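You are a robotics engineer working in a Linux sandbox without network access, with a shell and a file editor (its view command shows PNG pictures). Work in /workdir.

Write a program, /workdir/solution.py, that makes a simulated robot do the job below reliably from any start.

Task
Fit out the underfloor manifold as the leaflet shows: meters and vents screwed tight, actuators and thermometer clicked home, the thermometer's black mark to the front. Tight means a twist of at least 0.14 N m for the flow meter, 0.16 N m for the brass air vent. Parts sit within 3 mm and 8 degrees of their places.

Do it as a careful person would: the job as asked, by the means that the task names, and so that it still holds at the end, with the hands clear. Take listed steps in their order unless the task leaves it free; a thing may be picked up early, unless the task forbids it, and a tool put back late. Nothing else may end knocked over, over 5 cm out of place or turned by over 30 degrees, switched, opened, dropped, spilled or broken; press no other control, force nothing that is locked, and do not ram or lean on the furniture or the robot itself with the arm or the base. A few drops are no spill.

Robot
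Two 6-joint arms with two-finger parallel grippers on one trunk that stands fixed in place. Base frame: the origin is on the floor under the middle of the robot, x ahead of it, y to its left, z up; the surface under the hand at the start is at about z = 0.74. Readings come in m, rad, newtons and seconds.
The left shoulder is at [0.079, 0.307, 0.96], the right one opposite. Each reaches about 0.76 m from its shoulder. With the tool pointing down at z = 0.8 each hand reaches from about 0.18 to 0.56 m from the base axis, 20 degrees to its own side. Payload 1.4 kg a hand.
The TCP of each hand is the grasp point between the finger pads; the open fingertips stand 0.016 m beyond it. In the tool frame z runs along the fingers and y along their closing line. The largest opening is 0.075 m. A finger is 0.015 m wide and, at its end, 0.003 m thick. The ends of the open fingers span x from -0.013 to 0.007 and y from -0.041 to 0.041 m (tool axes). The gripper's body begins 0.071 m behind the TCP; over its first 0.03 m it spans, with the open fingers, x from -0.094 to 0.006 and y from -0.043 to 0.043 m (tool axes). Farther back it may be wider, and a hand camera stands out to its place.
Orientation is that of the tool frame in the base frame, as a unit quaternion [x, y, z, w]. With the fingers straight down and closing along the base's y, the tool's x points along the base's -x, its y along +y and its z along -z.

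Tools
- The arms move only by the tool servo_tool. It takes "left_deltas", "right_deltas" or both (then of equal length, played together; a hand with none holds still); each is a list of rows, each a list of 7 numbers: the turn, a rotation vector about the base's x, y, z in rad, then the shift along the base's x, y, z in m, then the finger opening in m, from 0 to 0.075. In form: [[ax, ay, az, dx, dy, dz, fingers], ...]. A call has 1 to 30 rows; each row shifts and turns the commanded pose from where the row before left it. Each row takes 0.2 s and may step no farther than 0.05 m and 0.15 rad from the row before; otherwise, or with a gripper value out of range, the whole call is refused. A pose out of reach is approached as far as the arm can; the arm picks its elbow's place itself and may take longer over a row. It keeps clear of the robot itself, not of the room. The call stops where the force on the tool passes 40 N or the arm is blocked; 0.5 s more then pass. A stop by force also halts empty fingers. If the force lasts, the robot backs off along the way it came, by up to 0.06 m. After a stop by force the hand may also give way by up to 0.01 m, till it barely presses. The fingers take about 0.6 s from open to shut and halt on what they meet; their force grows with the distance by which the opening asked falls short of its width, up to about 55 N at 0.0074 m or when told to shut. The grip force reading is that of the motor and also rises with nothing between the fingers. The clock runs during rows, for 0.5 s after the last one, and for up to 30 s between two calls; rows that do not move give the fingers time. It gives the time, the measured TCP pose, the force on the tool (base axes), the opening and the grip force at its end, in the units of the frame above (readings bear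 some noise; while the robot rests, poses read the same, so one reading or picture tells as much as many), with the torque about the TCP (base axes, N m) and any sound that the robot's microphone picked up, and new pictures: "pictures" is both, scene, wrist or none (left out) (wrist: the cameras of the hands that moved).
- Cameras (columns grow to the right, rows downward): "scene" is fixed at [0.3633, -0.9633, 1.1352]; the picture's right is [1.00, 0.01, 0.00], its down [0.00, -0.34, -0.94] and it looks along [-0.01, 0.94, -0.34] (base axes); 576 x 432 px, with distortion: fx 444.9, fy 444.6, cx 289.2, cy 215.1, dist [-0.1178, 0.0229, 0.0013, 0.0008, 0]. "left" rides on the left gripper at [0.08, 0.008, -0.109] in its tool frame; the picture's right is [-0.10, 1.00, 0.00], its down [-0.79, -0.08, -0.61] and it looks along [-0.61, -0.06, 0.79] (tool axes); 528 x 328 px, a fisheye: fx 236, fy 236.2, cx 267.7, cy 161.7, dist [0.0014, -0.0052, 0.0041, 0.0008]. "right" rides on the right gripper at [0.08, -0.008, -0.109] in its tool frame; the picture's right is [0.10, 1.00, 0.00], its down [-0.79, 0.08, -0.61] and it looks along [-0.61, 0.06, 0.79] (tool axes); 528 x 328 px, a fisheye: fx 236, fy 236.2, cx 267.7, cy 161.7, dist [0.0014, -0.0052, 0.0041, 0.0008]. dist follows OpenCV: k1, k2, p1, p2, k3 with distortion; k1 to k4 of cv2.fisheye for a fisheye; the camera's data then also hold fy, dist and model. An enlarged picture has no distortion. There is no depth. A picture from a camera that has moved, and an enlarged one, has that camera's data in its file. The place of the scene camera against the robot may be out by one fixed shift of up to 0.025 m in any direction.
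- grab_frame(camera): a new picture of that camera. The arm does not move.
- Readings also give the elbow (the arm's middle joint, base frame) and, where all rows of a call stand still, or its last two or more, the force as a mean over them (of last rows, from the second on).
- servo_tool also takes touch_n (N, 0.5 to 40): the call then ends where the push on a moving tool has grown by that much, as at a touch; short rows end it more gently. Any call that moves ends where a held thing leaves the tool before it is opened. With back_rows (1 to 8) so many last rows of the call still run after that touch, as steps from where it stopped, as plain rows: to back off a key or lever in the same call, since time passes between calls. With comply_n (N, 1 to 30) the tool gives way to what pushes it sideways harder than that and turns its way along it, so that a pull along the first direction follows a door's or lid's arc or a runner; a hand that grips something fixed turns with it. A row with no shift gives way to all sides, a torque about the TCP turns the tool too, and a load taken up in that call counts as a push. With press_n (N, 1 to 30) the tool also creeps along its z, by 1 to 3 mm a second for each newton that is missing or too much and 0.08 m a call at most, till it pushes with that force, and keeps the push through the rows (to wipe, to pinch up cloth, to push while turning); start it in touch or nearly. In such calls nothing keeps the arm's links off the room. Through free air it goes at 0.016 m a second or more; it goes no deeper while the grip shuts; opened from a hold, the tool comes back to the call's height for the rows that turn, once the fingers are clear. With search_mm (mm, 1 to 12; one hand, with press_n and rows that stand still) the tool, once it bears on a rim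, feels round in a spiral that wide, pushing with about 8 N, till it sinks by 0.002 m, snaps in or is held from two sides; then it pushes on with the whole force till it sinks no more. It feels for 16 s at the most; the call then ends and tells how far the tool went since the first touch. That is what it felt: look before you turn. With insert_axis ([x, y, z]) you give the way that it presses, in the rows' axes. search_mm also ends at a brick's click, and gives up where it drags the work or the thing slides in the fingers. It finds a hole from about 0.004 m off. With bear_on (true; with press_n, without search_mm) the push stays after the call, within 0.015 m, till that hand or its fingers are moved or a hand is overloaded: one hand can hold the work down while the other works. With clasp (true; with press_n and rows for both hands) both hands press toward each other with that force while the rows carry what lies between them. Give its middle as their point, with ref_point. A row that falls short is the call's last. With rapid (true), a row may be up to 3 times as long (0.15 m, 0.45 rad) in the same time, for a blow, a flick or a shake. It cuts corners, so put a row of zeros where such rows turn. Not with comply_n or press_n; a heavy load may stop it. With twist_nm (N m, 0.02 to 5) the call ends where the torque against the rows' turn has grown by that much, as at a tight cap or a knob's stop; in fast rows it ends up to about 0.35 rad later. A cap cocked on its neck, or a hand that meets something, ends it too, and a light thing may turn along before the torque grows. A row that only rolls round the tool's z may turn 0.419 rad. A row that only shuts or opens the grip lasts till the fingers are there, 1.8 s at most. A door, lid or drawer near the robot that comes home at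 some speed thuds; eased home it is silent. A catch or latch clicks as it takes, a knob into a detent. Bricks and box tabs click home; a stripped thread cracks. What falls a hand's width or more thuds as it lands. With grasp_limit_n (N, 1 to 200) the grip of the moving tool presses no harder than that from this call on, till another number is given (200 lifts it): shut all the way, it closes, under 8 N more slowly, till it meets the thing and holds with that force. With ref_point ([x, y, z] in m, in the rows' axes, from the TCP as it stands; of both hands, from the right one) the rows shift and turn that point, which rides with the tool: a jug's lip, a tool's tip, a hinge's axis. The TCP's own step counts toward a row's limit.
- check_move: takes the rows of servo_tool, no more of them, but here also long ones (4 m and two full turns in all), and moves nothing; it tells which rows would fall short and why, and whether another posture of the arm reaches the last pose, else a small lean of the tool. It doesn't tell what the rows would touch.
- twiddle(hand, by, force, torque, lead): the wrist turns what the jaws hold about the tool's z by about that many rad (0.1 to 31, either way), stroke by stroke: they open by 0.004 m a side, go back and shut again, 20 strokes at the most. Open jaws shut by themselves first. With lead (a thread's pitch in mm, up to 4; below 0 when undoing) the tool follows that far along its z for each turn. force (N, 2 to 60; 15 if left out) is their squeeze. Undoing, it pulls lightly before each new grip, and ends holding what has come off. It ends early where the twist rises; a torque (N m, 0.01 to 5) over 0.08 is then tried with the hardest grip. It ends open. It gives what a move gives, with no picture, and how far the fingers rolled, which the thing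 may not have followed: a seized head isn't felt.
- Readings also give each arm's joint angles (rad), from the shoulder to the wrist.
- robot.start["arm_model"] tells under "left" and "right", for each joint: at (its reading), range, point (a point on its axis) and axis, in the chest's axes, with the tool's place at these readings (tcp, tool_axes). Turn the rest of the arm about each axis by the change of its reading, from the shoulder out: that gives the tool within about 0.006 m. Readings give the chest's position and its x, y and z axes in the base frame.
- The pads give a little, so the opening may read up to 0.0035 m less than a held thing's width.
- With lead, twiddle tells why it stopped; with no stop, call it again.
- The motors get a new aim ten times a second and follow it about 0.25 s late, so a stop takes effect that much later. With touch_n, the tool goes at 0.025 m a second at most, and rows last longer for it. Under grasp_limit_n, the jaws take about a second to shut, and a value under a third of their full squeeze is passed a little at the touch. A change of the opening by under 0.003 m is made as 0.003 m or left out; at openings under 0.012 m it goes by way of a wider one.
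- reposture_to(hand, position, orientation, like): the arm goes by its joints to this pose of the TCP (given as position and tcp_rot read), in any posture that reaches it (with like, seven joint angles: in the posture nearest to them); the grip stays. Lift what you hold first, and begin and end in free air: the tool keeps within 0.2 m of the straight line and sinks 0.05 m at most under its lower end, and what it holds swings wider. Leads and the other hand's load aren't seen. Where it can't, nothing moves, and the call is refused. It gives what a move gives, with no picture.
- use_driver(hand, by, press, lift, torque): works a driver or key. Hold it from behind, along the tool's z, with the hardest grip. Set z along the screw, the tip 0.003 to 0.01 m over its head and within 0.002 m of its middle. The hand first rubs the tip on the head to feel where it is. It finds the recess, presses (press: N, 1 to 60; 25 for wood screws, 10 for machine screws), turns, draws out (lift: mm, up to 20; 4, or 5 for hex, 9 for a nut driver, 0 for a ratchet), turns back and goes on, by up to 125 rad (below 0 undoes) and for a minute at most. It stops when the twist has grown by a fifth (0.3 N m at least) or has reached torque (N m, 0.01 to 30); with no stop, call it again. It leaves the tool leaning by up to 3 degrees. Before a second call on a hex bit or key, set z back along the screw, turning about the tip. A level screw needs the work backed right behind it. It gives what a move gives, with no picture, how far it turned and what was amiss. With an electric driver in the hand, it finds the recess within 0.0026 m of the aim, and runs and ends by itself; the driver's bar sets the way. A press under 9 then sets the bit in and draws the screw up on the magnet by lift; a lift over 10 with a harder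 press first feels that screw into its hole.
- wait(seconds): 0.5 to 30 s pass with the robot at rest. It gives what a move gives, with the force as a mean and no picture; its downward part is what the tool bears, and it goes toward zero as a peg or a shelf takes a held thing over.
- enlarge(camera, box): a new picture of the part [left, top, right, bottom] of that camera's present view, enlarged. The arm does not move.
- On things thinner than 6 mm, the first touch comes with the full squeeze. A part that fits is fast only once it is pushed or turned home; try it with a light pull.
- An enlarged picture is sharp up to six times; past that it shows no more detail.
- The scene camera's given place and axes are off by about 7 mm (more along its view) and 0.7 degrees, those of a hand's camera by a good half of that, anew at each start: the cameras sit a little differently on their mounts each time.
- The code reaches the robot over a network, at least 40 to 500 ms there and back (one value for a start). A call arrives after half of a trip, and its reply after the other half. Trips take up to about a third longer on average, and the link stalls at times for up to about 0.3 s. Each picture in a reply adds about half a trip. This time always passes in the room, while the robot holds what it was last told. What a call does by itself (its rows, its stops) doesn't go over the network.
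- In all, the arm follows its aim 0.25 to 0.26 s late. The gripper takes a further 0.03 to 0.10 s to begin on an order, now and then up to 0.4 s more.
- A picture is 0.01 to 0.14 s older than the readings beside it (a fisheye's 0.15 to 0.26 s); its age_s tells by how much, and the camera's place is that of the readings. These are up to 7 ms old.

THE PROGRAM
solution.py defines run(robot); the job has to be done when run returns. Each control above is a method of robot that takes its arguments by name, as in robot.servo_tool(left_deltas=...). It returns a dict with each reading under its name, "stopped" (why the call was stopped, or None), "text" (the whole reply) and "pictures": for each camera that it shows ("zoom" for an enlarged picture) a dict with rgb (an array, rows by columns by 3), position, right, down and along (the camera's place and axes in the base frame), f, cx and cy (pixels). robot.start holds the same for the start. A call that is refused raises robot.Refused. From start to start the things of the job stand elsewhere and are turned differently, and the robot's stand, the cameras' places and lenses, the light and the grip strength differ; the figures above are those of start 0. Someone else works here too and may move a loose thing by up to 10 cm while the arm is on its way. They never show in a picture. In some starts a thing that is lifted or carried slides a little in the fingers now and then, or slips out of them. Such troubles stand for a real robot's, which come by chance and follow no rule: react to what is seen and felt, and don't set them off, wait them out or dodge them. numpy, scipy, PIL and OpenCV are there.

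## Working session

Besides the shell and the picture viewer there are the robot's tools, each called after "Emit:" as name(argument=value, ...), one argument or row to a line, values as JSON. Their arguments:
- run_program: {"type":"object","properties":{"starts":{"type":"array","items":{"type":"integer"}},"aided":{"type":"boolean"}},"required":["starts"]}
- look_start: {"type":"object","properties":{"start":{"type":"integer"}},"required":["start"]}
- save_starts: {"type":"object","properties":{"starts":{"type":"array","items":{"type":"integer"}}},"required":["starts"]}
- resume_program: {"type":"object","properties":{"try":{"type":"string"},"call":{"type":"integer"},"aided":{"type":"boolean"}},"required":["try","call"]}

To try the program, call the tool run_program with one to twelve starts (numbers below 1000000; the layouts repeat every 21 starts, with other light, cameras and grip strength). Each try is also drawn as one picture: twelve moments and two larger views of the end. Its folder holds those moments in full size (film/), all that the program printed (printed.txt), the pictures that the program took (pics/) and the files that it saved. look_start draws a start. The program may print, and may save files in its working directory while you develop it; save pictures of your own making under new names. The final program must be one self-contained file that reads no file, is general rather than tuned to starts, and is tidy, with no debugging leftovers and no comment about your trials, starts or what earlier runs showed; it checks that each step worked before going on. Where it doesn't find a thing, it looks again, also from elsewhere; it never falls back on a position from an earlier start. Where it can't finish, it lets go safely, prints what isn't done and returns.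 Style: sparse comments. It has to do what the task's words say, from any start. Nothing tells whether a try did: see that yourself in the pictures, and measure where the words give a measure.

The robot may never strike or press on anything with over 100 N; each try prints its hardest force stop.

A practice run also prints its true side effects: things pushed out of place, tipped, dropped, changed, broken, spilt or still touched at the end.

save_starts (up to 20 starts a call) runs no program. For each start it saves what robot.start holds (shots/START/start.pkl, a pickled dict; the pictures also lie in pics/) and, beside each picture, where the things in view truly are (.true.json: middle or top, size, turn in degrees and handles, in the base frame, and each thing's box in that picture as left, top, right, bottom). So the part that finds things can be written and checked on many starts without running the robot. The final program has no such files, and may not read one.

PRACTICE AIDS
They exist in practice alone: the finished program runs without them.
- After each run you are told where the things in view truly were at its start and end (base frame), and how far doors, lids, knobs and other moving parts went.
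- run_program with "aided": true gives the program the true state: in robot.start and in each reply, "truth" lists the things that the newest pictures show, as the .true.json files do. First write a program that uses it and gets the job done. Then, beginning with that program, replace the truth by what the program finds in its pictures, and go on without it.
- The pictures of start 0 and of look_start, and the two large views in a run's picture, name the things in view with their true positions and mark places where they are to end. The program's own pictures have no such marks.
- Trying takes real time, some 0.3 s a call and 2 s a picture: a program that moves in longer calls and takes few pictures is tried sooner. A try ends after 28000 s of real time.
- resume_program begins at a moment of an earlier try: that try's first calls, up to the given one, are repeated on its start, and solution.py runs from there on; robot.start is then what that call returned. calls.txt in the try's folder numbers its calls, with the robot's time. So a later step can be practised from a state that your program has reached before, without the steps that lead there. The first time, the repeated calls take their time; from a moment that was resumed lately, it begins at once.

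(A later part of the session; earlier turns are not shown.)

```bash
cd /workdir && wc src/*.py && cat src/70_fitter.py
```

```text
   150    632   4633 src/10_geometry.py
   334   2014  14648 src/20_shapes.py
   241   1693  13092 src/30_vision.py
    77    503   4209 src/35_finding.py
   125    708   6087 src/40_calibration.py
   101    619   5045 src/45_bench.py
   211   1148  10185 src/50_arm.py
   196   1101  10742 src/60_worker.py
   219   1583  12427 src/65_planner.py
   472   2470  22572 src/70_fitter.py
  2126  12471 103640 total


# ---------------------------------------------------------------- handling parts

class Handler(Worker):
    GRIP = 25

    def __init__(self, robot):
        super().__init__(robot)
        self.planner = Planner(self.bench, self.arms)

    def confirm(self, arm, part):
        """Looks at the part and its surroundings from close by."""
        picture = arm.look()
        self.track(arm, picture)
        if part.holder and part.holder is self.bench.rack:
            self.see_rack(arm, picture)
        self.take_stock(arm, picture, 0.2)
        if part not in self.bench.parts:
            raise Trouble(f"the {part.shape.name} has moved")
        picture = arm.zoom(part.middle, 0.055)
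        if not self.observe(arm, part, picture):
            self.bench.parts.remove(part)
            raise Trouble(f"the {part.shape.name} is not where it was")
        if part.keyed:
            self.read_dial(part, picture)

    def read_dial(self, part, picture):
        """Finds how the thermometer is turned, by its coloured arcs and then by its mark."""
        others, poses = [body for body in self.bench.bodies if body is not part], part.pose @ SPINS
        poses = poses[np.argsort(-tint_scores(part, picture, others, poses, 1))[:5]]
        trials = [fit(Body(part.shape, where), [picture], others, leeway((0, 0, 8), (0.2,) * 3, where[:3, :3]), widths=(5, 3, 1.6, 1)) for where in poses]
        part.pose = max(trials, key=lambda trial: trial.score).pose

    def pick(self, arm, part, onward):
        planner = self.planner
        for _ in range(3):
            source, before = planner.source(part), part.pose
            costs, tools, widths = planner.options(arm, part, source)
            best = np.argmin(costs + onward)
            if np.isinf(costs[best] + onward[best]):
                break
            arm.opening = min(arm.WIDE, widths[best] + 0.03)
            self.travel(arm, arm.aloft(tools[best], part.middle[2] + part.shape.size + 0.035))
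            self.confirm(arm, part)
            tool, gap = part.pose @ inv(before) @ tools[best], widths[best] + PLAY
            if norm((part.pose - before)[:3, 3]) < 0.02 and planner.awkwardness(arm, tool[None], gap, source.lift, part) < costs[best] + 1.5:
                return self.take(arm, part, tool, widths[best])
        raise Trouble(f"the {part.shape.name} is hard to get at")

    def reach(self, arm, tool, gap, height):
        """Brings the open fingers straight down to the pose from this much higher."""
        arm.opening = gap / arm.GAP_SCALE
        self.travel(arm, arm.aloft(tool, tool[2, 3] + height, 2 * MM))
        arm.feel(shifted(tool, 4 * MM * Z), 0.01, 8 * MM)
        if arm.feel(tool, 4 * MM) > 2.5 * MM:
            raise Trouble("the fingers met something on their way down")

    def take(self, arm, part, tool, width):
        loose = not part.holder and part.middle[2] < TABLE + 0.06
        self.reach(arm, tool, width + PLAY, 0.04)
        arm.grasp(width, self.GRIP)
        arm.hold(part)
        if loose and (shift := self.planner.way_out(arm)).any():
            arm.move(shifted(arm.goal, shift + 5 * MM * Z), 5 * MM)
        arm.rise(arm.tool[2, 3] + 0.04)
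        if not self.see_grip(arm, arm.zoom(part.middle, 0.05)):
            raise Trouble(f"the {part.shape.name} is askew in the fingers")

    def see_grip(self, arm, picture, within=np.pi):
        """Measures how the part sits in the fingers, where it may have slid or swung round."""
        part, axes = arm.held, arm.tool[:3, :3]
        others = [body for body in self.bench.bodies if body is not part]
        result = search(part, [picture], others, leeway((0.7, 3, 0.7), (2, 0.5, 2), axes))
        for angle in np.arange(12) * 30 * DEG if result.score < 0.46 else ():
            trial = Body(part.shape, swung(part.pose, angle * axes[:, 1], carry(arm.tool, PINCH)))
            trial = search(trial, [picture], others, leeway((4, 12, 4), (5, 1.5, 5), axes))
            if trial.score > result.score + (0.06 if angle else 0.02):
                result = trial
        if result.score < 0.35:
            return False
        swing, part.pose = np.arccos(np.clip(part.pose[:3, 2] @ result.pose[:3, 2], -1, 1)), result.pose
        if part.shape is THERMOMETER:
            self.read_dial(part, picture)
        arm.grip = inv(arm.tool) @ part.pose
        if swing > within:
            raise Trouble(f"the {part.shape.name} has slid in the fingers")
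        return True

    def put_down(self, arm, tool):
        bench, part, grip = self.bench, arm.held, arm.grip
        self.travel(arm, arm.aloft(tool, tool[2, 3] + 0.03))
        picture = arm.look()
        self.track(arm, picture)
        self.take_stock(arm, picture, 0.15)
        if bench.elbow_room(bench.floor(part.middle[None]), [part]) < 0.03:
            raise Trouble("something has been put on the free spot")
        self.see_grip(arm, arm.zoom(part.middle, 0.05), 8 * DEG)
        tool = tool @ grip @ inv(arm.grip)
        arm.feel(shifted(tool, 4 * MM * Z), 0.01, 8 * MM)
        arm.feel(tool, 3 * MM, 5 * MM)
        arm.release(PLAY)
        if part.pose[2, 2] > 0.85:
            part.pose = pose(bench.floor(part.pose[None, :3, 3])[0])
        else:
            part.pose = bench.lay(part, part.middle + Z, part.shape.tilts[1])
            bench.may_lie.add(part.shape)
        arm.rise(arm.tool[2, 3] + 0.05)
        self.confirm(arm, part)

    def coax(self, part):
        """Drags the part nearer with the shut fingers while it lies too far off for a good grip."""
        for _ in range(3):
            arm, tools = self.planner.rake(part)
            if not arm:
                return
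            before, arm.opening = part.middle, 0
            self.travel(arm, arm.aloft(tools[0], tools[0, 2, 3] + 0.045, 2 * MM))
            self.confirm(arm, part)
            if norm(part.middle - before) > 5 * MM:
                continue
            tools = shifted(tools, part.middle - before)
            arm.feel(shifted(tools[0], 0.012 * Z), 0.01, 8 * MM)
            arm.feel(tools[0], 3 * MM, 5 * MM)
            arm.follow(np.vstack([line(a, b, 4 * MM) for a, b in zip(tools, tools[1:])]))
            part.pose = shifted(part.pose, (carry(tools[-1], TIP) - carry(tools[0], TIP)) * (1, 1, 0))
            arm.rise(arm.tool[2, 3] + 0.045)
            self.confirm(arm, part)

    def fetch(self, part, goals):
        """Gets the part into a hand, by way of stop-overs if need be, in a grip that suits one of the goals."""
        for _ in range(5):
            if part.holder in self.arms:
                arm, places = part.holder, goals + self.planner.refuges(part.holder)
            else:
                part.mishaps += 1
                self.coax(part)
                arm, onward, places = self.planner.route(part, goals)
                self.pick(arm, part, onward)
                part.mishaps = 0
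            place, tool = self.planner.destination(arm, places)
            if place in goals:
                return arm, tool
            self.put_down(arm, tool)
        raise Trouble(f"the {part.shape.name} could not be turned the right way up")

    def unload(self):
        for arm in self.arms:
            if arm.held:
                self.put_down(arm, self.planner.destination(arm, self.planner.refuges(arm))[1])

    def set_aside(self, part, shunned=()):
        self.put_down(*self.fetch(part, self.planner.stands(part, self.planner.spots(part, shunned))))


# ---------------------------------------------------------------- the job

@dataclass(eq=False)
class Seat:
    """A part's place on the manifold; entry and rest are the heights over it where the part first engages and where it sits loose."""
    shape: Shape
    home: np.ndarray
    entry: float
    rest: float
    part: Body = None
    done: bool = False


def leaflet():
    steps = [(METER, [(x, 48, 102) for x in LOOPS], 8, 5), (VENT, [(146.1, -48, 77), (146.1, 48, 102)], 8, 5),
             (COLLAR, [(x, 48, 126) for x in LOOPS], 42, 0), (THERMOMETER, [(-138, 48, 102.7)], 17.3, 5),
             (RING, [(x, -48, 83) for x in LOOPS], 20.5, 0), (ACTUATOR, [(x, -48, 100.2) for x in LOOPS], 3, 1)]
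    return [Seat(shape, np.array(home) * MM, entry * MM, rest * MM) for shape, homes, entry, rest in steps for home in homes]


class Fitter(Handler):
    HANDY = np.array([0.425, 0.05, TABLE])
    RUN_DOWN = {METER: 40, VENT: 30}  # grips that slip before a thread can strip
    TIGHT = 0.33, 0.27, 0.23  # twists to reach with each new grip; they include 0.05 N m of the wrist's friction
    RIM = MANIFOLD.edges[np.isclose(MANIFOLD.edges[:, 2], 18 * MM), :3]

    def __init__(self, robot):
        super().__init__(robot)
        self.seats = leaflet()

    def look_round(self):
        for arm in self.arms:
            self.find_manifold(arm)
            self.scan(arm, self.half(arm), 4)

    def handy_shift(self):
        """The shift that brings the manifold within easy reach of both arms, as far as table and rack allow."""
        bench = self.bench
        shifts, rim = grid(span(0.22, 0.01), span(0.1, 0.01), [0]), carry(bench.manifold.pose, self.RIM)
        strain = (norm((bench.manifold.pose[:3, 3] + shifts - self.HANDY) * (1, 0.55, 0)) / 0.03) ** 2
        apart = min(0.03, bench.rack.distance(rim, 1).min())
        for shift in shifts[np.argsort(strain + 12 * norm(shifts) + 0.8 * shifts.any(1))]:
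            way = (rim + np.linspace(0, shift, 8)[:, None]).reshape(-1, 3)
            if not shift.any() or shift[0] <= 0 and bench.rack.distance(way, 1).min() >= apart and np.percentile(bench.inland(rim + shift), 15) > -0.02:
                return shift

    def draw_near(self):
        bench = self.bench
        self.unload()
        for _ in range(20):
            shift = self.handy_shift()
            if not shift.any():
                return
            swept = [Body(MANIFOLD, shifted(bench.manifold.pose, s)) for s in np.linspace(0, shift, 4)]
            in_way = [p for p in bench.loose if any(body.covers(p.middle, p.shape.radius + 0.02) for body in swept[1:])
                      and (p.middle - bench.manifold.middle) @ shift > 0]
            if in_way:
                self.set_aside(self.easiest(in_way), swept)
            else:
                self.pull(shift)

    def pull(self, shift):
        """Slides the manifold by the valve stud that best keeps it square to the robot."""
        where = self.bench.manifold.pose
        levers = carry(where, np.array([(x, -48, 97) for x in LOOPS]) * MM) - where[:3, 3]
        turns = np.cross(levers, shift)[:, 2] / 0.025
        lever = levers[np.argmin(np.abs(turns) + 0.5 * np.abs(wrap(heading(where[:3, 1]) + turns)))]
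        arm, tool = self.planner.handle(where[:3, 3] + lever, 0.035, shift)
        arm.opening = 0.05
        self.travel(arm, arm.aloft(tool, tool[2, 3] + 0.05))
        self.orient(arm)
        tool = self.bench.manifold.pose @ inv(where) @ tool
        self.reach(arm, tool, 0.035, 0.03)
        arm.grasp(20.7 * MM, 45)
        arm.feel(shifted(tool, shift), 0.012, 0.1, unit(shift), until=lambda: norm(arm.force) > 32)
        arm.relax()
        self.calibration.move_manifold(shifted(self.bench.manifold.pose, (arm.tool - tool)[:3, 3]), 0.004, 0.1)
        self.bench.move(self.bench.manifold, self.calibration.manifold)
        arm.release(0.02)
        arm.rise(arm.tool[2, 3] + 0.09)
        self.orient(arm)

    def gather(self):
        """Brings out what lies behind the manifold while that is still low."""
        self.unload()
        manifold = self.bench.manifold
        for arm in self.arms:
            if self.missing():
                self.scan(arm, carry(manifold.pose, grid(span(0.24, 0.03), np.arange(0.11, 0.36, 0.03), [0.01])), 3)
        self.survey(6)
        rear = Body(block_shape(-235, 235, -200, 200, 0, 1), manifold.pose @ pose((0, 0.26, 0)))
        while behind := [part for part in self.bench.loose if rear.covers(part.middle)]:
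            self.set_aside(self.easiest(behind), [rear])

    def easiest(self, parts, goal=None):
        planner = self.planner
        onward = planner.costs(parts[0], goal) if goal else 0
        starts = [planner.costs(part, planner.source(part)) for part in parts]
        return parts[np.argmin([min((start + onward).min(), start.min() + 15, 40) + 4 * part.mishaps - 3 * part.middle[1]
                                for part, start in zip(parts, starts)])]

    def place(self, seat, part):
        return Place(self.bench.manifold.pose @ pose(seat.home) @ SPINS[:1 if part.keyed else None], seat.entry + 0.016, True)

    def over(self, arm, seat, height):
        """The tool's pose that holds its part upright at this height over the seat."""
        held, home = arm.held.pose, self.bench.manifold.pose @ pose(seat.home + Z * height)
        if seat.shape is THERMOMETER and abs(self.twist(arm.held)) < 20 * DEG:
            return home @ inv(arm.grip)
        return shifted(swung(arm.tool, np.cross(held[:3, 2], Z), held[:3, 3]), (home - held)[:3, 3])

    def twist(self, part):
        return heading((inv(self.bench.manifold.pose) @ part.pose)[:3, 0])

    def offset(self, seat, part):
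        return carry(inv(self.bench.manifold.pose), part.pose[:3, 3]) - seat.home

    def sight(self, arm, seat):
        """One picture of the seat and the held part, so that the arm's errors drop out between them."""
        picture = arm.zoom(carry(self.bench.manifold.pose, seat.home + Z * (0.008 + seat.entry / 2)), 0.075)
        if not self.track(arm, picture):
            self.orient(arm)
            arm.restate(picture)
        if not self.see_grip(arm, picture, 8 * DEG):
            raise Trouble(f"the {seat.shape.name} is askew in the fingers")

    def centred(self, arm, seat):
        """A look that the calibration does not keep: a hand that bears on something is bent more than it reads."""
        calibration = self.calibration
        kept = calibration.state.copy(), calibration.covariance
        self.sight(arm, seat)
        off = self.offset(seat, arm.held)
        calibration.state, calibration.covariance = kept
        self.bench.move(self.bench.manifold, calibration.manifold)
        arm.locate()
        return norm(off[:2]) < 2 * MM and off[2] < seat.rest + 1.5 * MM

    def insert(self, arm, seat, tool):
        part, step = arm.held, 2.5 * MM
        self.travel(arm, arm.aloft(tool, tool[2, 3] + seat.entry + 0.022))
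        for probe in np.r_[np.zeros((3, 3)), circle(1.2 * MM, 4), circle(2.2 * MM, 6)]:
            self.sight(arm, seat)
            arm.move(nudged(arm.goal, twist_between(arm.tool, self.over(arm, seat, seat.entry + 0.016))), 0.008)
            arm.feel(shifted(self.over(arm, seat, seat.entry + 7 * MM), probe), 3 * MM)
            self.sight(arm, seat)
            target = shifted(self.over(arm, seat, seat.rest), probe)
            if arm.feel(shifted(target, Z * max(0, seat.entry - seat.rest - 6 * MM)), step) < 1.5 * MM:
                arm.feel(target, 4 * MM)
            if self.offset(seat, part)[2] < seat.rest + 1.5 * MM and (seat.entry > 5 * MM or self.centred(arm, seat)):
                arm.release()
                seat.part = part
                return arm.rise(arm.tool[2, 3] + 0.04)
            arm.relax()
        raise Trouble(f"the {part.shape.name} does not go in")

    def inspect(self, arm, seat, height=0):
        """Checks that the part stands square in its seat, no higher than this over its home."""
        bench, part = self.bench, seat.part
        part.holder, picture = None, arm.zoom(part.middle, 0.075)
        if not self.track(arm, picture):
            self.orient(arm)
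            arm.restate(picture)
        part.pose = bench.manifold.pose @ pose(seat.home + Z * height, about(Z, self.twist(part)))
        result = search(part, [picture], bench.bodies, leeway((2, 2, 0), (1, 1, 3)))
        if result.score < 0.4:
            seat.part = None
            bench.parts.remove(part)
            raise Trouble(f"the {part.shape.name} has not stayed in its seat")
        part.pose = result.pose
        if part.keyed:
            self.read_dial(part, picture)
        off, slack = self.offset(seat, part), max(2.5 * MM, (seat.entry - height) / 2 if height else 0)
        square = part.pose[2, 2] > np.cos(6 * DEG) and not (part.keyed and abs(self.twist(part)) > 5 * DEG)
        if not (square and -3 * MM < off[2] < height + slack and norm(off[:2]) < 3 * MM):
            seat.part = None
            raise Trouble(f"the {part.shape.name} does not sit right")
        part.pose = bench.manifold.pose @ pose(seat.home + Z * np.clip(off[2], 0, height), about(Z, self.twist(part)))
        part.attach(bench.manifold)

    def screw(self, seat):
        """Turns the part down stroke by stroke, bearing on it until the thread has taken."""
        part = seat.part
        arm, stroke = self.planner.stroke(part)
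        width, at, turned, wanted = 2 * part.shape.radius, len(stroke) // 2, 0, iter(self.TIGHT)
        stroke, arm.opening = shifted(stroke, -part.pose[:3, 3]), width + 0.02

        def tools():
            return shifted(stroke, part.pose[:3, 3] - Z * min(self.offset(seat, part)[2], seat.rest * turned / 18))

        self.travel(arm, arm.aloft(tools()[at], tools()[at, 2, 3] + 0.05))
        self.orient(arm)
        self.inspect(arm, seat, seat.rest)
        self.reach(arm, tools()[at], width + PLAY, 0.04)
        while turned < 38:
            arm.follow(tools()[at::-1])
            arm.grasp(width, self.RUN_DOWN[part.shape])
            for chunk in np.array_split(np.arange(1, len(stroke) - 1), max(1, len(stroke) // 7)):
                arm.follow(shifted(tools()[chunk], -3.5 * MM * Z * (turned < 4)))
                at, turned = chunk[-1], turned + len(chunk) * TURN_STEP
                if arm.torque[2] > 0.15:
                    break
            if arm.torque[2] > 0.15 and self.tighten(arm, tools()[at + 1]) > next(wanted, self.TIGHT[-1]):
                arm.release(PLAY)
                arm.relax()
                arm.rise(arm.tool[2, 3] + 0.05)
                return self.inspect(arm, seat)
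            arm.release(0.8 * PLAY)
        raise Trouble(f"the {part.shape.name} does not come tight")

    def tighten(self, arm, end):
        """Turns on by degrees with the hardest grip, and returns the twist that was kept up."""
        arm.set_gap(0, grasp_limit_n=200)
        twists = [arm.torque[2]]
        for tool in line(arm.goal, end, 0.01, DEG):
            if min(twists[-2:]) > self.TIGHT[0]:
                return min(twists[-2:])
            arm.follow([tool])
            twists.append(arm.torque[2])
        return np.median(twists[-5:])

    def clicked(self):
        return any(arm.clicks for arm in self.arms)

    def press(self, seat):
        """Pushes on the part's top with the fingertips until it clicks."""
        part = seat.part
        arm, tool = self.planner.handle(carry(part.pose, Z * (part.shape.height + 9 * MM)), 8 * MM, part=part)
        arm.opening = 0.06
        self.travel(arm, shifted(tool, 0.025 * Z))
        self.orient(arm)
        self.inspect(arm, seat, seat.rest)
        tool = shifted(tool, carry(part.pose, Z * part.shape.height) - carry(tool, TIP + 5 * MM * X))
        arm.set_gap(8 * MM)
        arm.move(shifted(tool, 0.016 * Z))
        arm.feel(tool, 5 * MM)
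        arm.feel(shifted(tool, -0.015 * Z), 2 * MM, 0.05, until=lambda: self.clicked() or arm.force[2] > 35)
        arm.relax()
        arm.opening = 0.06
        arm.rise(arm.tool[2, 3] + 0.03)
        self.inspect(arm, seat, 0 if self.clicked() else seat.rest)
        if not self.clicked():
            raise Trouble(f"the {part.shape.name} has not clicked")

    def spare(self, shape):
        """The parts of this kind that are still to be fitted; where none is known, it looks for them."""
        def known():
            return [part for part in self.bench.of(shape) if all(part is not seat.part for seat in self.seats)]

        if all(part.mishaps > 2 for part in known()):
            self.survey(8, [shape])
        if not known():
            self.bench.may_lie.add(shape)
            raise Trouble(f"no {shape.name} is to be found")
        return [part for part in known() if part.holder in self.arms] or known()

    def fit_out(self, seat):
        if not seat.part:
            parts = self.spare(seat.shape)
            parts = [part for part in parts if norm(self.offset(seat, part)) < seat.entry + 0.012] or parts
            goal = self.place(seat, parts[0])
            arm, tool = self.fetch(self.easiest(parts, goal), [goal])
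            for each in self.arms:
                each.clicks = 0
            self.insert(arm, seat, tool)
            self.inspect(arm, seat, seat.rest)
        if seat.shape in (METER, VENT):
            self.screw(seat)
        if seat.shape in (THERMOMETER, ACTUATOR) and not self.clicked():
            self.press(seat)
        seat.done = True

    def recover(self):
        """After trouble: gets the hand clear and looks at how things stand around it."""
        arm, bench = self.active, self.bench
        spot = arm.tool[:3, 3] * (1, 1, 0) + Z * TABLE
        if arm.held and arm.gap < 5 * MM:
            bench.may_lie.add(arm.held.shape)
            bench.parts.remove(arm.held)
            arm.held = None
        if not arm.held and arm.opening == 0:
            arm.release(PLAY)
        arm.relax()
        arm.rise(min(arm.tool[2, 3] + 0.06, TABLE + 0.25))
        if self.disoriented:
            self.find_manifold(arm)
        if bench.manifold and self.missing():
            self.scan(arm, spot + grid(span(0.15, 0.03), span(0.15, 0.03), [0.01]), 3)

    def persist(self, step, *arguments):
        for attempt in range(12):
            try:
                if attempt:
                    self.recover()
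                step(*arguments)
                return True
            except Trouble as trouble:
                print(f"Setback: {trouble}.")
        return False

    def work(self):
        if all(self.persist(step) for step in (self.look_round, self.draw_near, self.gather)):
            for seat in self.seats:
                if not self.persist(self.fit_out, seat):
                    break

    def withdraw(self):
        self.unload()
        for arm in self.arms:
            self.park(arm)


def run(robot):
    fitter = Fitter(robot)
    fitter.work()
    fitter.persist(fitter.withdraw)
    left = [seat.shape.name for seat in fitter.seats if not seat.done]
    print("Not done: " + ", ".join(left) + "." if left else "The manifold is fitted out.")
```

```bash
cd /workdir && cat src/60_worker.py src/35_finding.py; cat dev/hooks.py dev/tail.py
```

```text
# ---------------------------------------------------------------- getting about and keeping track of things

class Worker:
    def __init__(self, robot):
        self.calibration, self.bench = Calibration(), Bench()
        self.arms = [Arm(robot, name, self.calibration) for name in ("right", "left")]
        self.active, self.disoriented = None, False

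    def travel(self, arm, target):
        """Goes to the target over everything in the way; the other arm first makes room."""
        if arm is not self.active:
            self.park(self.arms[arm is self.arms[0]])
            self.active = arm
        self.cross(arm, target)

    def park(self, arm):
        if norm(arm.tool[:3, 3] - arm.berth[:3, 3]) > 0.04:
            self.cross(arm, arm.berth)

    def cross(self, arm, target):
        start, ways = arm.goal, []
        for height in TABLE + np.array([0, 0.11, 0.15, 0.19, 0.22, 0.25, 0.28]):
            path = arm.sweep([start, arm.aloft(start, height), arm.aloft(target, height), target])
            clear = self.bench.clearance(np.r_[[start], path], arm.cloud, [arm.held], 0.03)
            between = np.minimum(norm(path[:, :3, 3] - start[:3, 3]), norm(path[:, :3, 3] - target[:3, 3]))
            lack = (np.minimum(0.025, min(clear[0], clear[-1]) - MM + 0.15 * between) - clear[1:]).max()
            ways.append((lack, path))
            if lack <= 0:
                break
        if not arm.follow(min(ways, key=lambda way: way[0])[1], rest=2):
            raise Trouble(f"the {arm.name} arm was held up on its way")
        arm.aim = nudged(arm.aim, 0.3 * twist_between(arm.aim, arm.reading))

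    def see_fingers(self, arm):
        picture, sensitivity = arm.zoom(arm.tool[:3, 3], 0.055, masked=False), self.calibration.finger_sensitivity
        result = search(Body(fingertip_shape(arm.gap), arm.tool), [picture], [], self.calibration.spread(sensitivity(arm), factor=1.3))
        if result.score > 0.55:
            self.calibration.learn(arm, result, lambda: arm.tool, sensitivity)

    def track(self, arm, picture):
        """Corrects the arm's calibration and the manifold's place by a picture of the manifold."""
        calibration, (whole, others) = self.calibration, self.bench.assembly(self.bench.manifold)
        result = search(whole, [picture], others, calibration.spread(calibration.manifold_sensitivity(arm), factor=1.5))
        if result.score < 0.39 or result.count < 80:
            return False
        calibration.learn(arm, result, lambda: calibration.manifold, calibration.manifold_sensitivity)
        self.bench.move(self.bench.manifold, calibration.manifold)
        arm.restate(picture)
        return True

    def orient(self, arm):
        self.disoriented = not self.track(arm, arm.look())
        if self.disoriented:
            raise Trouble("the manifold is not where it was")

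    def observe(self, arm, body, picture):
        """Corrects the place of a body that rests on something, and with it the arm's calibration."""
        calibration, others = self.calibration, [b for b in self.bench.bodies if b is not body and b.holder is not body]
        round_ = body.upright and body.shape in NEEDED and body.shape is not THERMOMETER
        freedom = leeway([0.3 if body.upright else 1.5] * 2 + [0 if round_ else 5], (6, 6, 0.8))

        def sensitivity(arm):
            return calibration.sensitivity(arm, body.pose[:3, 3])

        result = search(body, [picture], others, calibration.spread(sensitivity(arm), freedom, 1.5))
        colour = tint_scores(Body(body.shape, result.pose), picture, others, result.pose, 1)
        if result.score < np.interp(colour, (0, 0.5, 0.9), (0.6, 0.42, 0.34)) or result.count < 25:
            return False
        self.bench.move(body, calibration.learn(arm, result, lambda: body.pose, sensitivity, freedom))
        arm.restate(picture)
        return True

    def views(self, arm, points, count):
        """Pictures from one place after another, each showing the most of the points that were seen least."""
        poses, sample = arm.lookouts(), Picture(arm.lens, arm.mount)
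        poses = poses[self.bench.trespass(poses, arm.cloud) == 0]
        sample.mask_hand(np.eye(4), arm.WIDE, 5 * MM)
        local = carry(inv(poses), points)
        pixels = sample.project(local)
        shown = (sample.at(sample.blind, pixels) == 0) * np.interp(pixels[..., 1], (10, 30, 130, 200), (0, 1, 1, 0.2))
        shown /= 1 + (norm(local - sample.eye) / 0.45) ** 5
        if self.bench.manifold:
            block = Body(BARS, self.bench.manifold.pose)
            shown *= [~block.hides(points, eye, 0) | block.covers(points) for eye in carry(poses, sample.eye)]
        wanted, joints = np.ones(len(points)), inverse(arm.base, poses)[0]
        for _ in range(count):
            best = np.argmax(shown @ wanted / (1 + 0.1 * norm(joints - arm.q)))
            if not arm.held:
                arm.opening = arm.WIDE
            self.travel(arm, poses[best])
            if not arm.held and self.calibration.finger_doubt(arm) > MM:
                self.see_fingers(arm)
            yield arm.look()
            wanted *= 1 - 0.9 * shown[best] / (shown[best].max() + 1e-9)
            shown[norm(joints - joints[best]) < 0.6] = 0

    def nearest_arm(self, point):
        return min(self.arms, key=lambda arm: norm(arm.base - point))

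    def find_manifold(self, arm):
        centre = self.bench.manifold.middle if self.bench.manifold else np.array([0.5, 0.03, 0.8])
        sightings = 0
        for picture in self.views(arm, centre + grid(span(0.12, 0.03), span(0.21, 0.03), [0]), 8):
            if not (self.bench.manifold and self.track(arm, picture)):
                result = hunt(MANIFOLD, picture, [], expanses(MANIFOLD, picture))
                if result.score < 0.41 or result.colour < 0.7:
                    continue
                self.calibration.move_manifold(result.pose, 0.02, 0.05)
                self.bench.manifold = self.bench.manifold or Body(MANIFOLD, result.pose)
                self.bench.move(self.bench.manifold, self.calibration.manifold)
                sightings = 0
                if not self.track(arm, picture):
                    continue
            sightings += 1
            if sightings == 2:
                self.disoriented = False
                return self.take_stock(arm, picture)
        raise Trouble("the manifold is not to be seen")

    def see_rack(self, arm, picture):
        bench = self.bench
        load = [(p.shape, p.offset[:3, 3]) for p in bench.parts if p.holder is bench.rack] if bench.rack else RACK_HOLES
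        rack = bench.rack or Body(RACK, None)
        rack.shape, before = RACK.laden(load), rack.pose
        seen = bench.rack and self.observe(arm, rack, picture)
        if not seen:
            result = hunt(rack.shape, picture, [bench.manifold], expanses(RACK, picture))
            rack.pose = pose((*result.pose[:2, 3], TABLE), about(Z, heading(result.pose[:3, 0])))
            seen = result.score > 0.42 and result.colour > 0.65 and self.observe(arm, rack, picture)
        rack.shape, rack.pose = RACK, rack.pose if seen else before
        if seen and not bench.rack:
            bench.rack = rack
            for shape, offset in load:
                bench.parts.append(Body(shape, rack.pose @ pose(offset)))
                bench.parts[-1].attach(rack)
        return seen

    def take_stock(self, arm, picture, within=1.0):
        """Forgets parts that are no longer where they were, and looks closely at anything that may be a part."""
        bench, present = self.bench, []
        bench.chart(picture)
        for part in bench.loose:
            others = [body for body in bench.bodies if body is not part]
            if norm(part.middle - picture.eye) < 0.33 and picture.sees(part.middle + circle(0.02, 8), others).all():
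                around = shifted(part.pose, grid(span(0.024, 0.004), span(0.024, 0.004), [0]))
                if tint_scores(part, picture, others, around, 1).max() < 0.5:
                    bench.parts.remove(part)
                elif norm(part.middle - arm.tool[:3, 3]) > 0.16 or self.observe(arm, part, picture):
                    present.append(part)
        spots = bench.floor(bench.CELLS[(bench.depths > -0.02) & (norm(bench.CELLS - arm.tool[:3, 3]) < within)])
        spots = spots[np.min([norm(spots - each.base) for each in self.arms], 0) < 0.79]
        for shape in NEEDED if bench.rack else (COLLAR, ACTUATOR, RING):
            inland = spots if shape is COLLAR else spots[bench.inland(spots) > 0.015]
            for spot in suspects(shape, picture, bench.bodies, inland)[:6]:
                wanted = self.missing([shape]) or any(p.shape is shape and p not in present
                                                      and norm(p.middle - spot) < 0.13 for p in bench.loose)
                if wanted and picture.sees(spot[None] + Z * shape.radius, bench.bodies)[0]:
                    self.identify(arm, shape, spot, present)

    def identify(self, arm, shape, spot, present):
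        bench, picture = self.bench, arm.zoom(spot + Z * shape.radius, 0.06)
        rivals = sorted((p for p in bench.loose if p.shape is shape and p not in present), key=lambda p: norm(p.middle - spot))
        others = [body for body in bench.bodies if body not in rivals]
        spots = spot + grid(span(0.03, 0.003), span(0.03, 0.003), [0])
        result = hunt(shape, picture, others, spots, shape.tilts if shape in bench.may_lie else [0])
        part = Body(shape, result.pose)
        if result.score < 0.42 or result.colour < 0.7 or min(b.distance(part.middle[None], 1)[0] for b in others) < 4 * MM:
            return
        if rivals and (len(bench.of(shape)) >= NEEDED[shape] or norm(rivals[0].middle - part.middle) < 0.04):
            bench.parts.remove(rivals[0])
        part.pose = bench.lay(part, picture.eye)
        bench.parts.append(part)
        present.append(part)

    def missing(self, shapes=NEEDED):
        return [shape for shape in shapes if sum(part.mishaps < 3 for part in self.bench.of(shape)) < NEEDED[shape]]

    def scan(self, arm, points, count, shapes=NEEDED):
        for picture in self.views(arm, points, count):
            self.track(arm, picture)
            if not self.bench.rack:
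                self.see_rack(arm, picture)
            self.take_stock(arm, picture)
            if not self.missing(shapes):
                return

    @staticmethod
    def half(arm):
        return grid(np.arange(0.22, 0.78, 0.04), np.arange(-0.1, 0.6, 0.04) * arm.side, [TABLE + 0.01])

    def survey(self, count, shapes=NEEDED):
        for arm in self.arms:
            if self.missing(shapes):
                self.scan(arm, self.half(arm), count, shapes)


# ---------------------------------------------------------------- finding things by colour and outline

def workspace(step):
    return grid(np.arange(0.17, 0.82, step), span(0.68, step), [TABLE])


def colour_cast(data, tool, gap):
    """Gains that give the table top its usual colour."""
    picture = Picture(data, camera_pose(data))
    picture.mask_hand(tool, gap, 8 * MM)
    points = grid(np.arange(0.32, 0.7, 0.01), span(0.5, 0.01), [TABLE])
    colours = picture.at(picture.rgb, picture.project(points[picture.sees(points)])) + 1.0
    if len(colours) < 50:
        return np.ones(3)
    return np.exp(np.clip((0.16, 0, -0.22) - np.median(np.log(colours / colours[:, 1:2]), 0), -0.15, 0.15))


def tint_scores(body, picture, others, poses, grow):
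    """The share of the body's surface that has its proper colour, at each of the poses."""
    points = carry(body.pose, body.shape.skin)
    facing = ~np.any([b.hides(points, picture.eye, -0.4 * MM) for b in (body, *others)], 0)
    pixels, tints = picture.project(carry(poses, body.shape.skin[facing])), body.shape.tints[facing]
    free = picture.at(picture.blind, pixels) == 0
    hits = sum((picture.at(picture.tint(t, grow), pixels[..., tints == t, :]) * free[..., tints == t]).sum(-1) for t in set(tints))
    return hits / np.maximum(free.sum(-1), 0.6 * len(tints) + 1)


def suspects(shape, picture, others, spots):
    """Those of the spots where the picture shows a patch of the shape's colour and size that no known body explains."""
    def share(tint, points):
        pixels = picture.project(spots[:, None] + points)
        return picture.at(picture.tint(tint), pixels).sum(1) / np.maximum((picture.at(picture.blind, pixels) == 0).sum(1), 11)

    up, core, halo = Z * shape.radius, circle(0.7 * shape.radius, 16), circle(2.4 * shape.radius, 16)
    spots = spots[(norm(spots - picture.eye) < 0.62) & (picture.at(picture.tint(shape.tint, 8), picture.project(spots + up)) > 0)]
    inside, outside = share(shape.tint, up + core), share(shape.tint, up + halo)
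    if shape.tint == "white":
        inside += share("blue", up + core)
    order = np.argsort(outside - inside)
    spots = spots[order[((inside > 0.7) & (outside < 0.35) & (share("wood", up + halo) + share("brown", up + halo) > 0.3))[order]]]
    for other in others:
        spots = spots[~other.hides(spots + up, picture.eye, 3 * MM)]
    found = []
    while len(spots):
        found.append(spots[0])
        spots = spots[norm(spots - spots[0]) > 2.2 * shape.radius]
    return found


def expanses(shape, picture):
    """The spots round which the picture shows most of a large shape's colour."""
    spots, around = workspace(0.015), np.r_[circle(0.3 * shape.size, 8), circle(0.6 * shape.size, 8)] + 0.02 * Z
    return spots[np.argsort(-picture.at(picture.tint(shape.tint, 2), picture.project(spots[:, None] + around)).mean(1))[:500]]


def hunt(shape, picture, others, spots, tilts=(0,)):
    """The best fit of the shape resting at or near one of the spots, with its colours counted into the score."""
    blur, trials = 4 if picture.fisheye is not None else 6, []
    for tilt in tilts:
        turns = 48 if shape.size > 0.1 else 18 if 0 < tilt < np.pi else 1
        for yaw in np.arange(turns) * 2 * np.pi / turns:
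            poses = shifted(shape.resting(tilt, yaw), spots)
            colour = tint_scores(Body(shape, poses.mean(0)), picture, (), poses, 2)
            best = np.argsort(-colour)[:40]
            edges = match_scores(Body(shape, poses[best[0]]), picture, others, poses[best], blur)
            trials.append(((colour[best] + edges).max(), poses[best[np.argmax(colour[best] + edges)]]))
    results = []
    for _, where in sorted(trials, key=lambda trial: -trial[0])[:3]:
        body = Body(shape, where)
        depth = np.r_[0, 0, 0, 0.03 * (body.middle - picture.eye)]
        spread = np.c_[leeway((2.5, 2.5, 5), [3 + 25 * shape.size] * 3), depth]
        result = search(body, [picture], others, spread, starts=1, count=600)
        result.colour = tint_scores(Body(shape, result.pose), picture, others, result.pose, 1)
        results.append(result)
    return max(results, key=lambda result: result.score + 0.5 * result.colour)


# ================================================================ DEV HOOKS
import pickle as _pickle, os as _os, time as _time, traceback as _tb
np.set_printoptions(precision=4, suppress=True, linewidth=200)
_N = [0]
DBG = dict(dir='dbg', calls=0, save=True)
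def dlog(*a):
    with open(DBG.get('log', 'dev.txt'), 'a') as f: print('[%d]' % DBG['calls'], *a, file=f)
def mm(v, n=1): return np.round(np.asarray(v) * 1e3, n).tolist()
def dg(v, n=1): return np.round(np.asarray(v) / DEG, n).tolist()
def overlay(body, picture, others=(), k=1):
    im = np.ascontiguousarray(picture.rgb).copy()
    im[picture.blind > 0] = im[picture.blind > 0] * 0.8 + np.array([0, 0, 50])
    im = cv2.resize(im, None, fx=k, fy=k, interpolation=cv2.INTER_CUBIC)
    pts, _, _ = seen_edges(body, picture, others)
    t = edge_terms(body, picture, others, picture.soft)
    if t:
        w = (t[2] * np.exp(-0.5 * t[1] ** 2)).max(1)
        for u, wi in zip(picture.project(pts), w):
            cv2.circle(im, tuple(np.round((u * k + (k - 1) / 2) * 16).astype(int)), 16, (0, 255, 0) if wi > .3 else (255, 0, 255), -1, cv2.LINE_AA, 4)
    return im
_search = search
def search(body, pictures, others, spread, **k):
    r = _search(body, pictures, others, spread, **k)
    if DBG['save'] and 'count' not in k:
        _N[0] += 1
        _os.makedirs(DBG['dir'], exist_ok=True)
        d = twist_between(body.pose, r.pose)
        dlog('   fit#%d %s s=%.2f n=%d u=%.0f d=%s %s' % (_N[0], body.shape.name, r.score, r.count, r.surprise, mm(d[3:]), dg(d[:3])))
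        im = overlay(Body(body.shape, r.pose), pictures[-1], [o for o in others if o is not body])
        cv2.imwrite('%s/%04d.jpg' % (DBG['dir'], _N[0]), im[..., ::-1], [cv2.IMWRITE_JPEG_QUALITY, 88])
    return r
_hunt = hunt
def hunt(shape, picture, others, *a):
    r = _hunt(shape, picture, others, *a)
    if DBG['save']:
        _N[0] += 1; _os.makedirs(DBG['dir'], exist_ok=True)
        dlog('   hunt#%d %s s=%.2f c=%.2f n=%d at %s tilt %.0f' % (_N[0], shape.name, r.score, r.colour, r.count, mm(r.pose[:3, 3], 0), np.degrees(np.arccos(r.pose[2, 2].clip(-1, 1)))))
        cv2.imwrite('%s/%04d.jpg' % (DBG['dir'], _N[0]), overlay(Body(shape, r.pose), picture, others)[..., ::-1], [cv2.IMWRITE_JPEG_QUALITY, 88])
    return r
_KNOWN = ('time_s', 'left_', 'right_', 'chest', 'left joints', 'right joints', 'stops so far', 'stopped')
class _Rec:
    def __init__(s, robot):
        s.seen = {}; s._r = robot; s.start = robot.start; s.Refused = robot.Refused
        s._f = open('log.pkl', 'wb'); s._put('start', {}, robot.start)
    def _put(s, name, k, r):
        for t in r.get('truth') or []: s.seen[t['name'], tuple(t['centre'])] = t
        r = dict(r); r['pictures'] = {c: dict(p, rgb=cv2.imencode('.png', p['rgb'], [cv2.IMWRITE_PNG_COMPRESSION, 1])[1]) for c, p in r.get('pictures', {}).items()}
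        _pickle.dump((name, k, r), s._f); s._f.flush()
    def note(s, tag, d): _pickle.dump(('note', tag, dict(d, pictures={})), s._f); s._f.flush()
    def __getattr__(s, name):
        def call(**k):
            r = getattr(s._r, name)(**k); DBG['calls'] += 1; s._put(name, k, r); s.last = r
            if name not in ('enlarge', 'grab_frame'):
                extra = [l for l in r['text'].split('\n') if l and not l.startswith(_KNOWN)]
                if extra or r.get('stopped'): dlog('   !', name, 'stopped=%s' % r.get('stopped'), extra)
            return r
        return call
def readlog(path):
    f = open(path, 'rb')
    while True:
        try: name, k, r = _pickle.load(f)
        except Exception: return
        for p in r['pictures'].values(): p['rgb'] = cv2.imdecode(p['rgb'], 1)
        yield name, k, r
_run = run
def run(robot):
    t = _time.time()
    try: _run(_Rec(robot))
    except Exception: dlog(_tb.format_exc()); print("CRASH", _tb.format_exc()[-80:])
    import resource; dlog('real time %.0f cpu %.0f mem %d' % (_time.time() - t, _time.process_time(), resource.getrusage(0).ru_maxrss // 1024))
```

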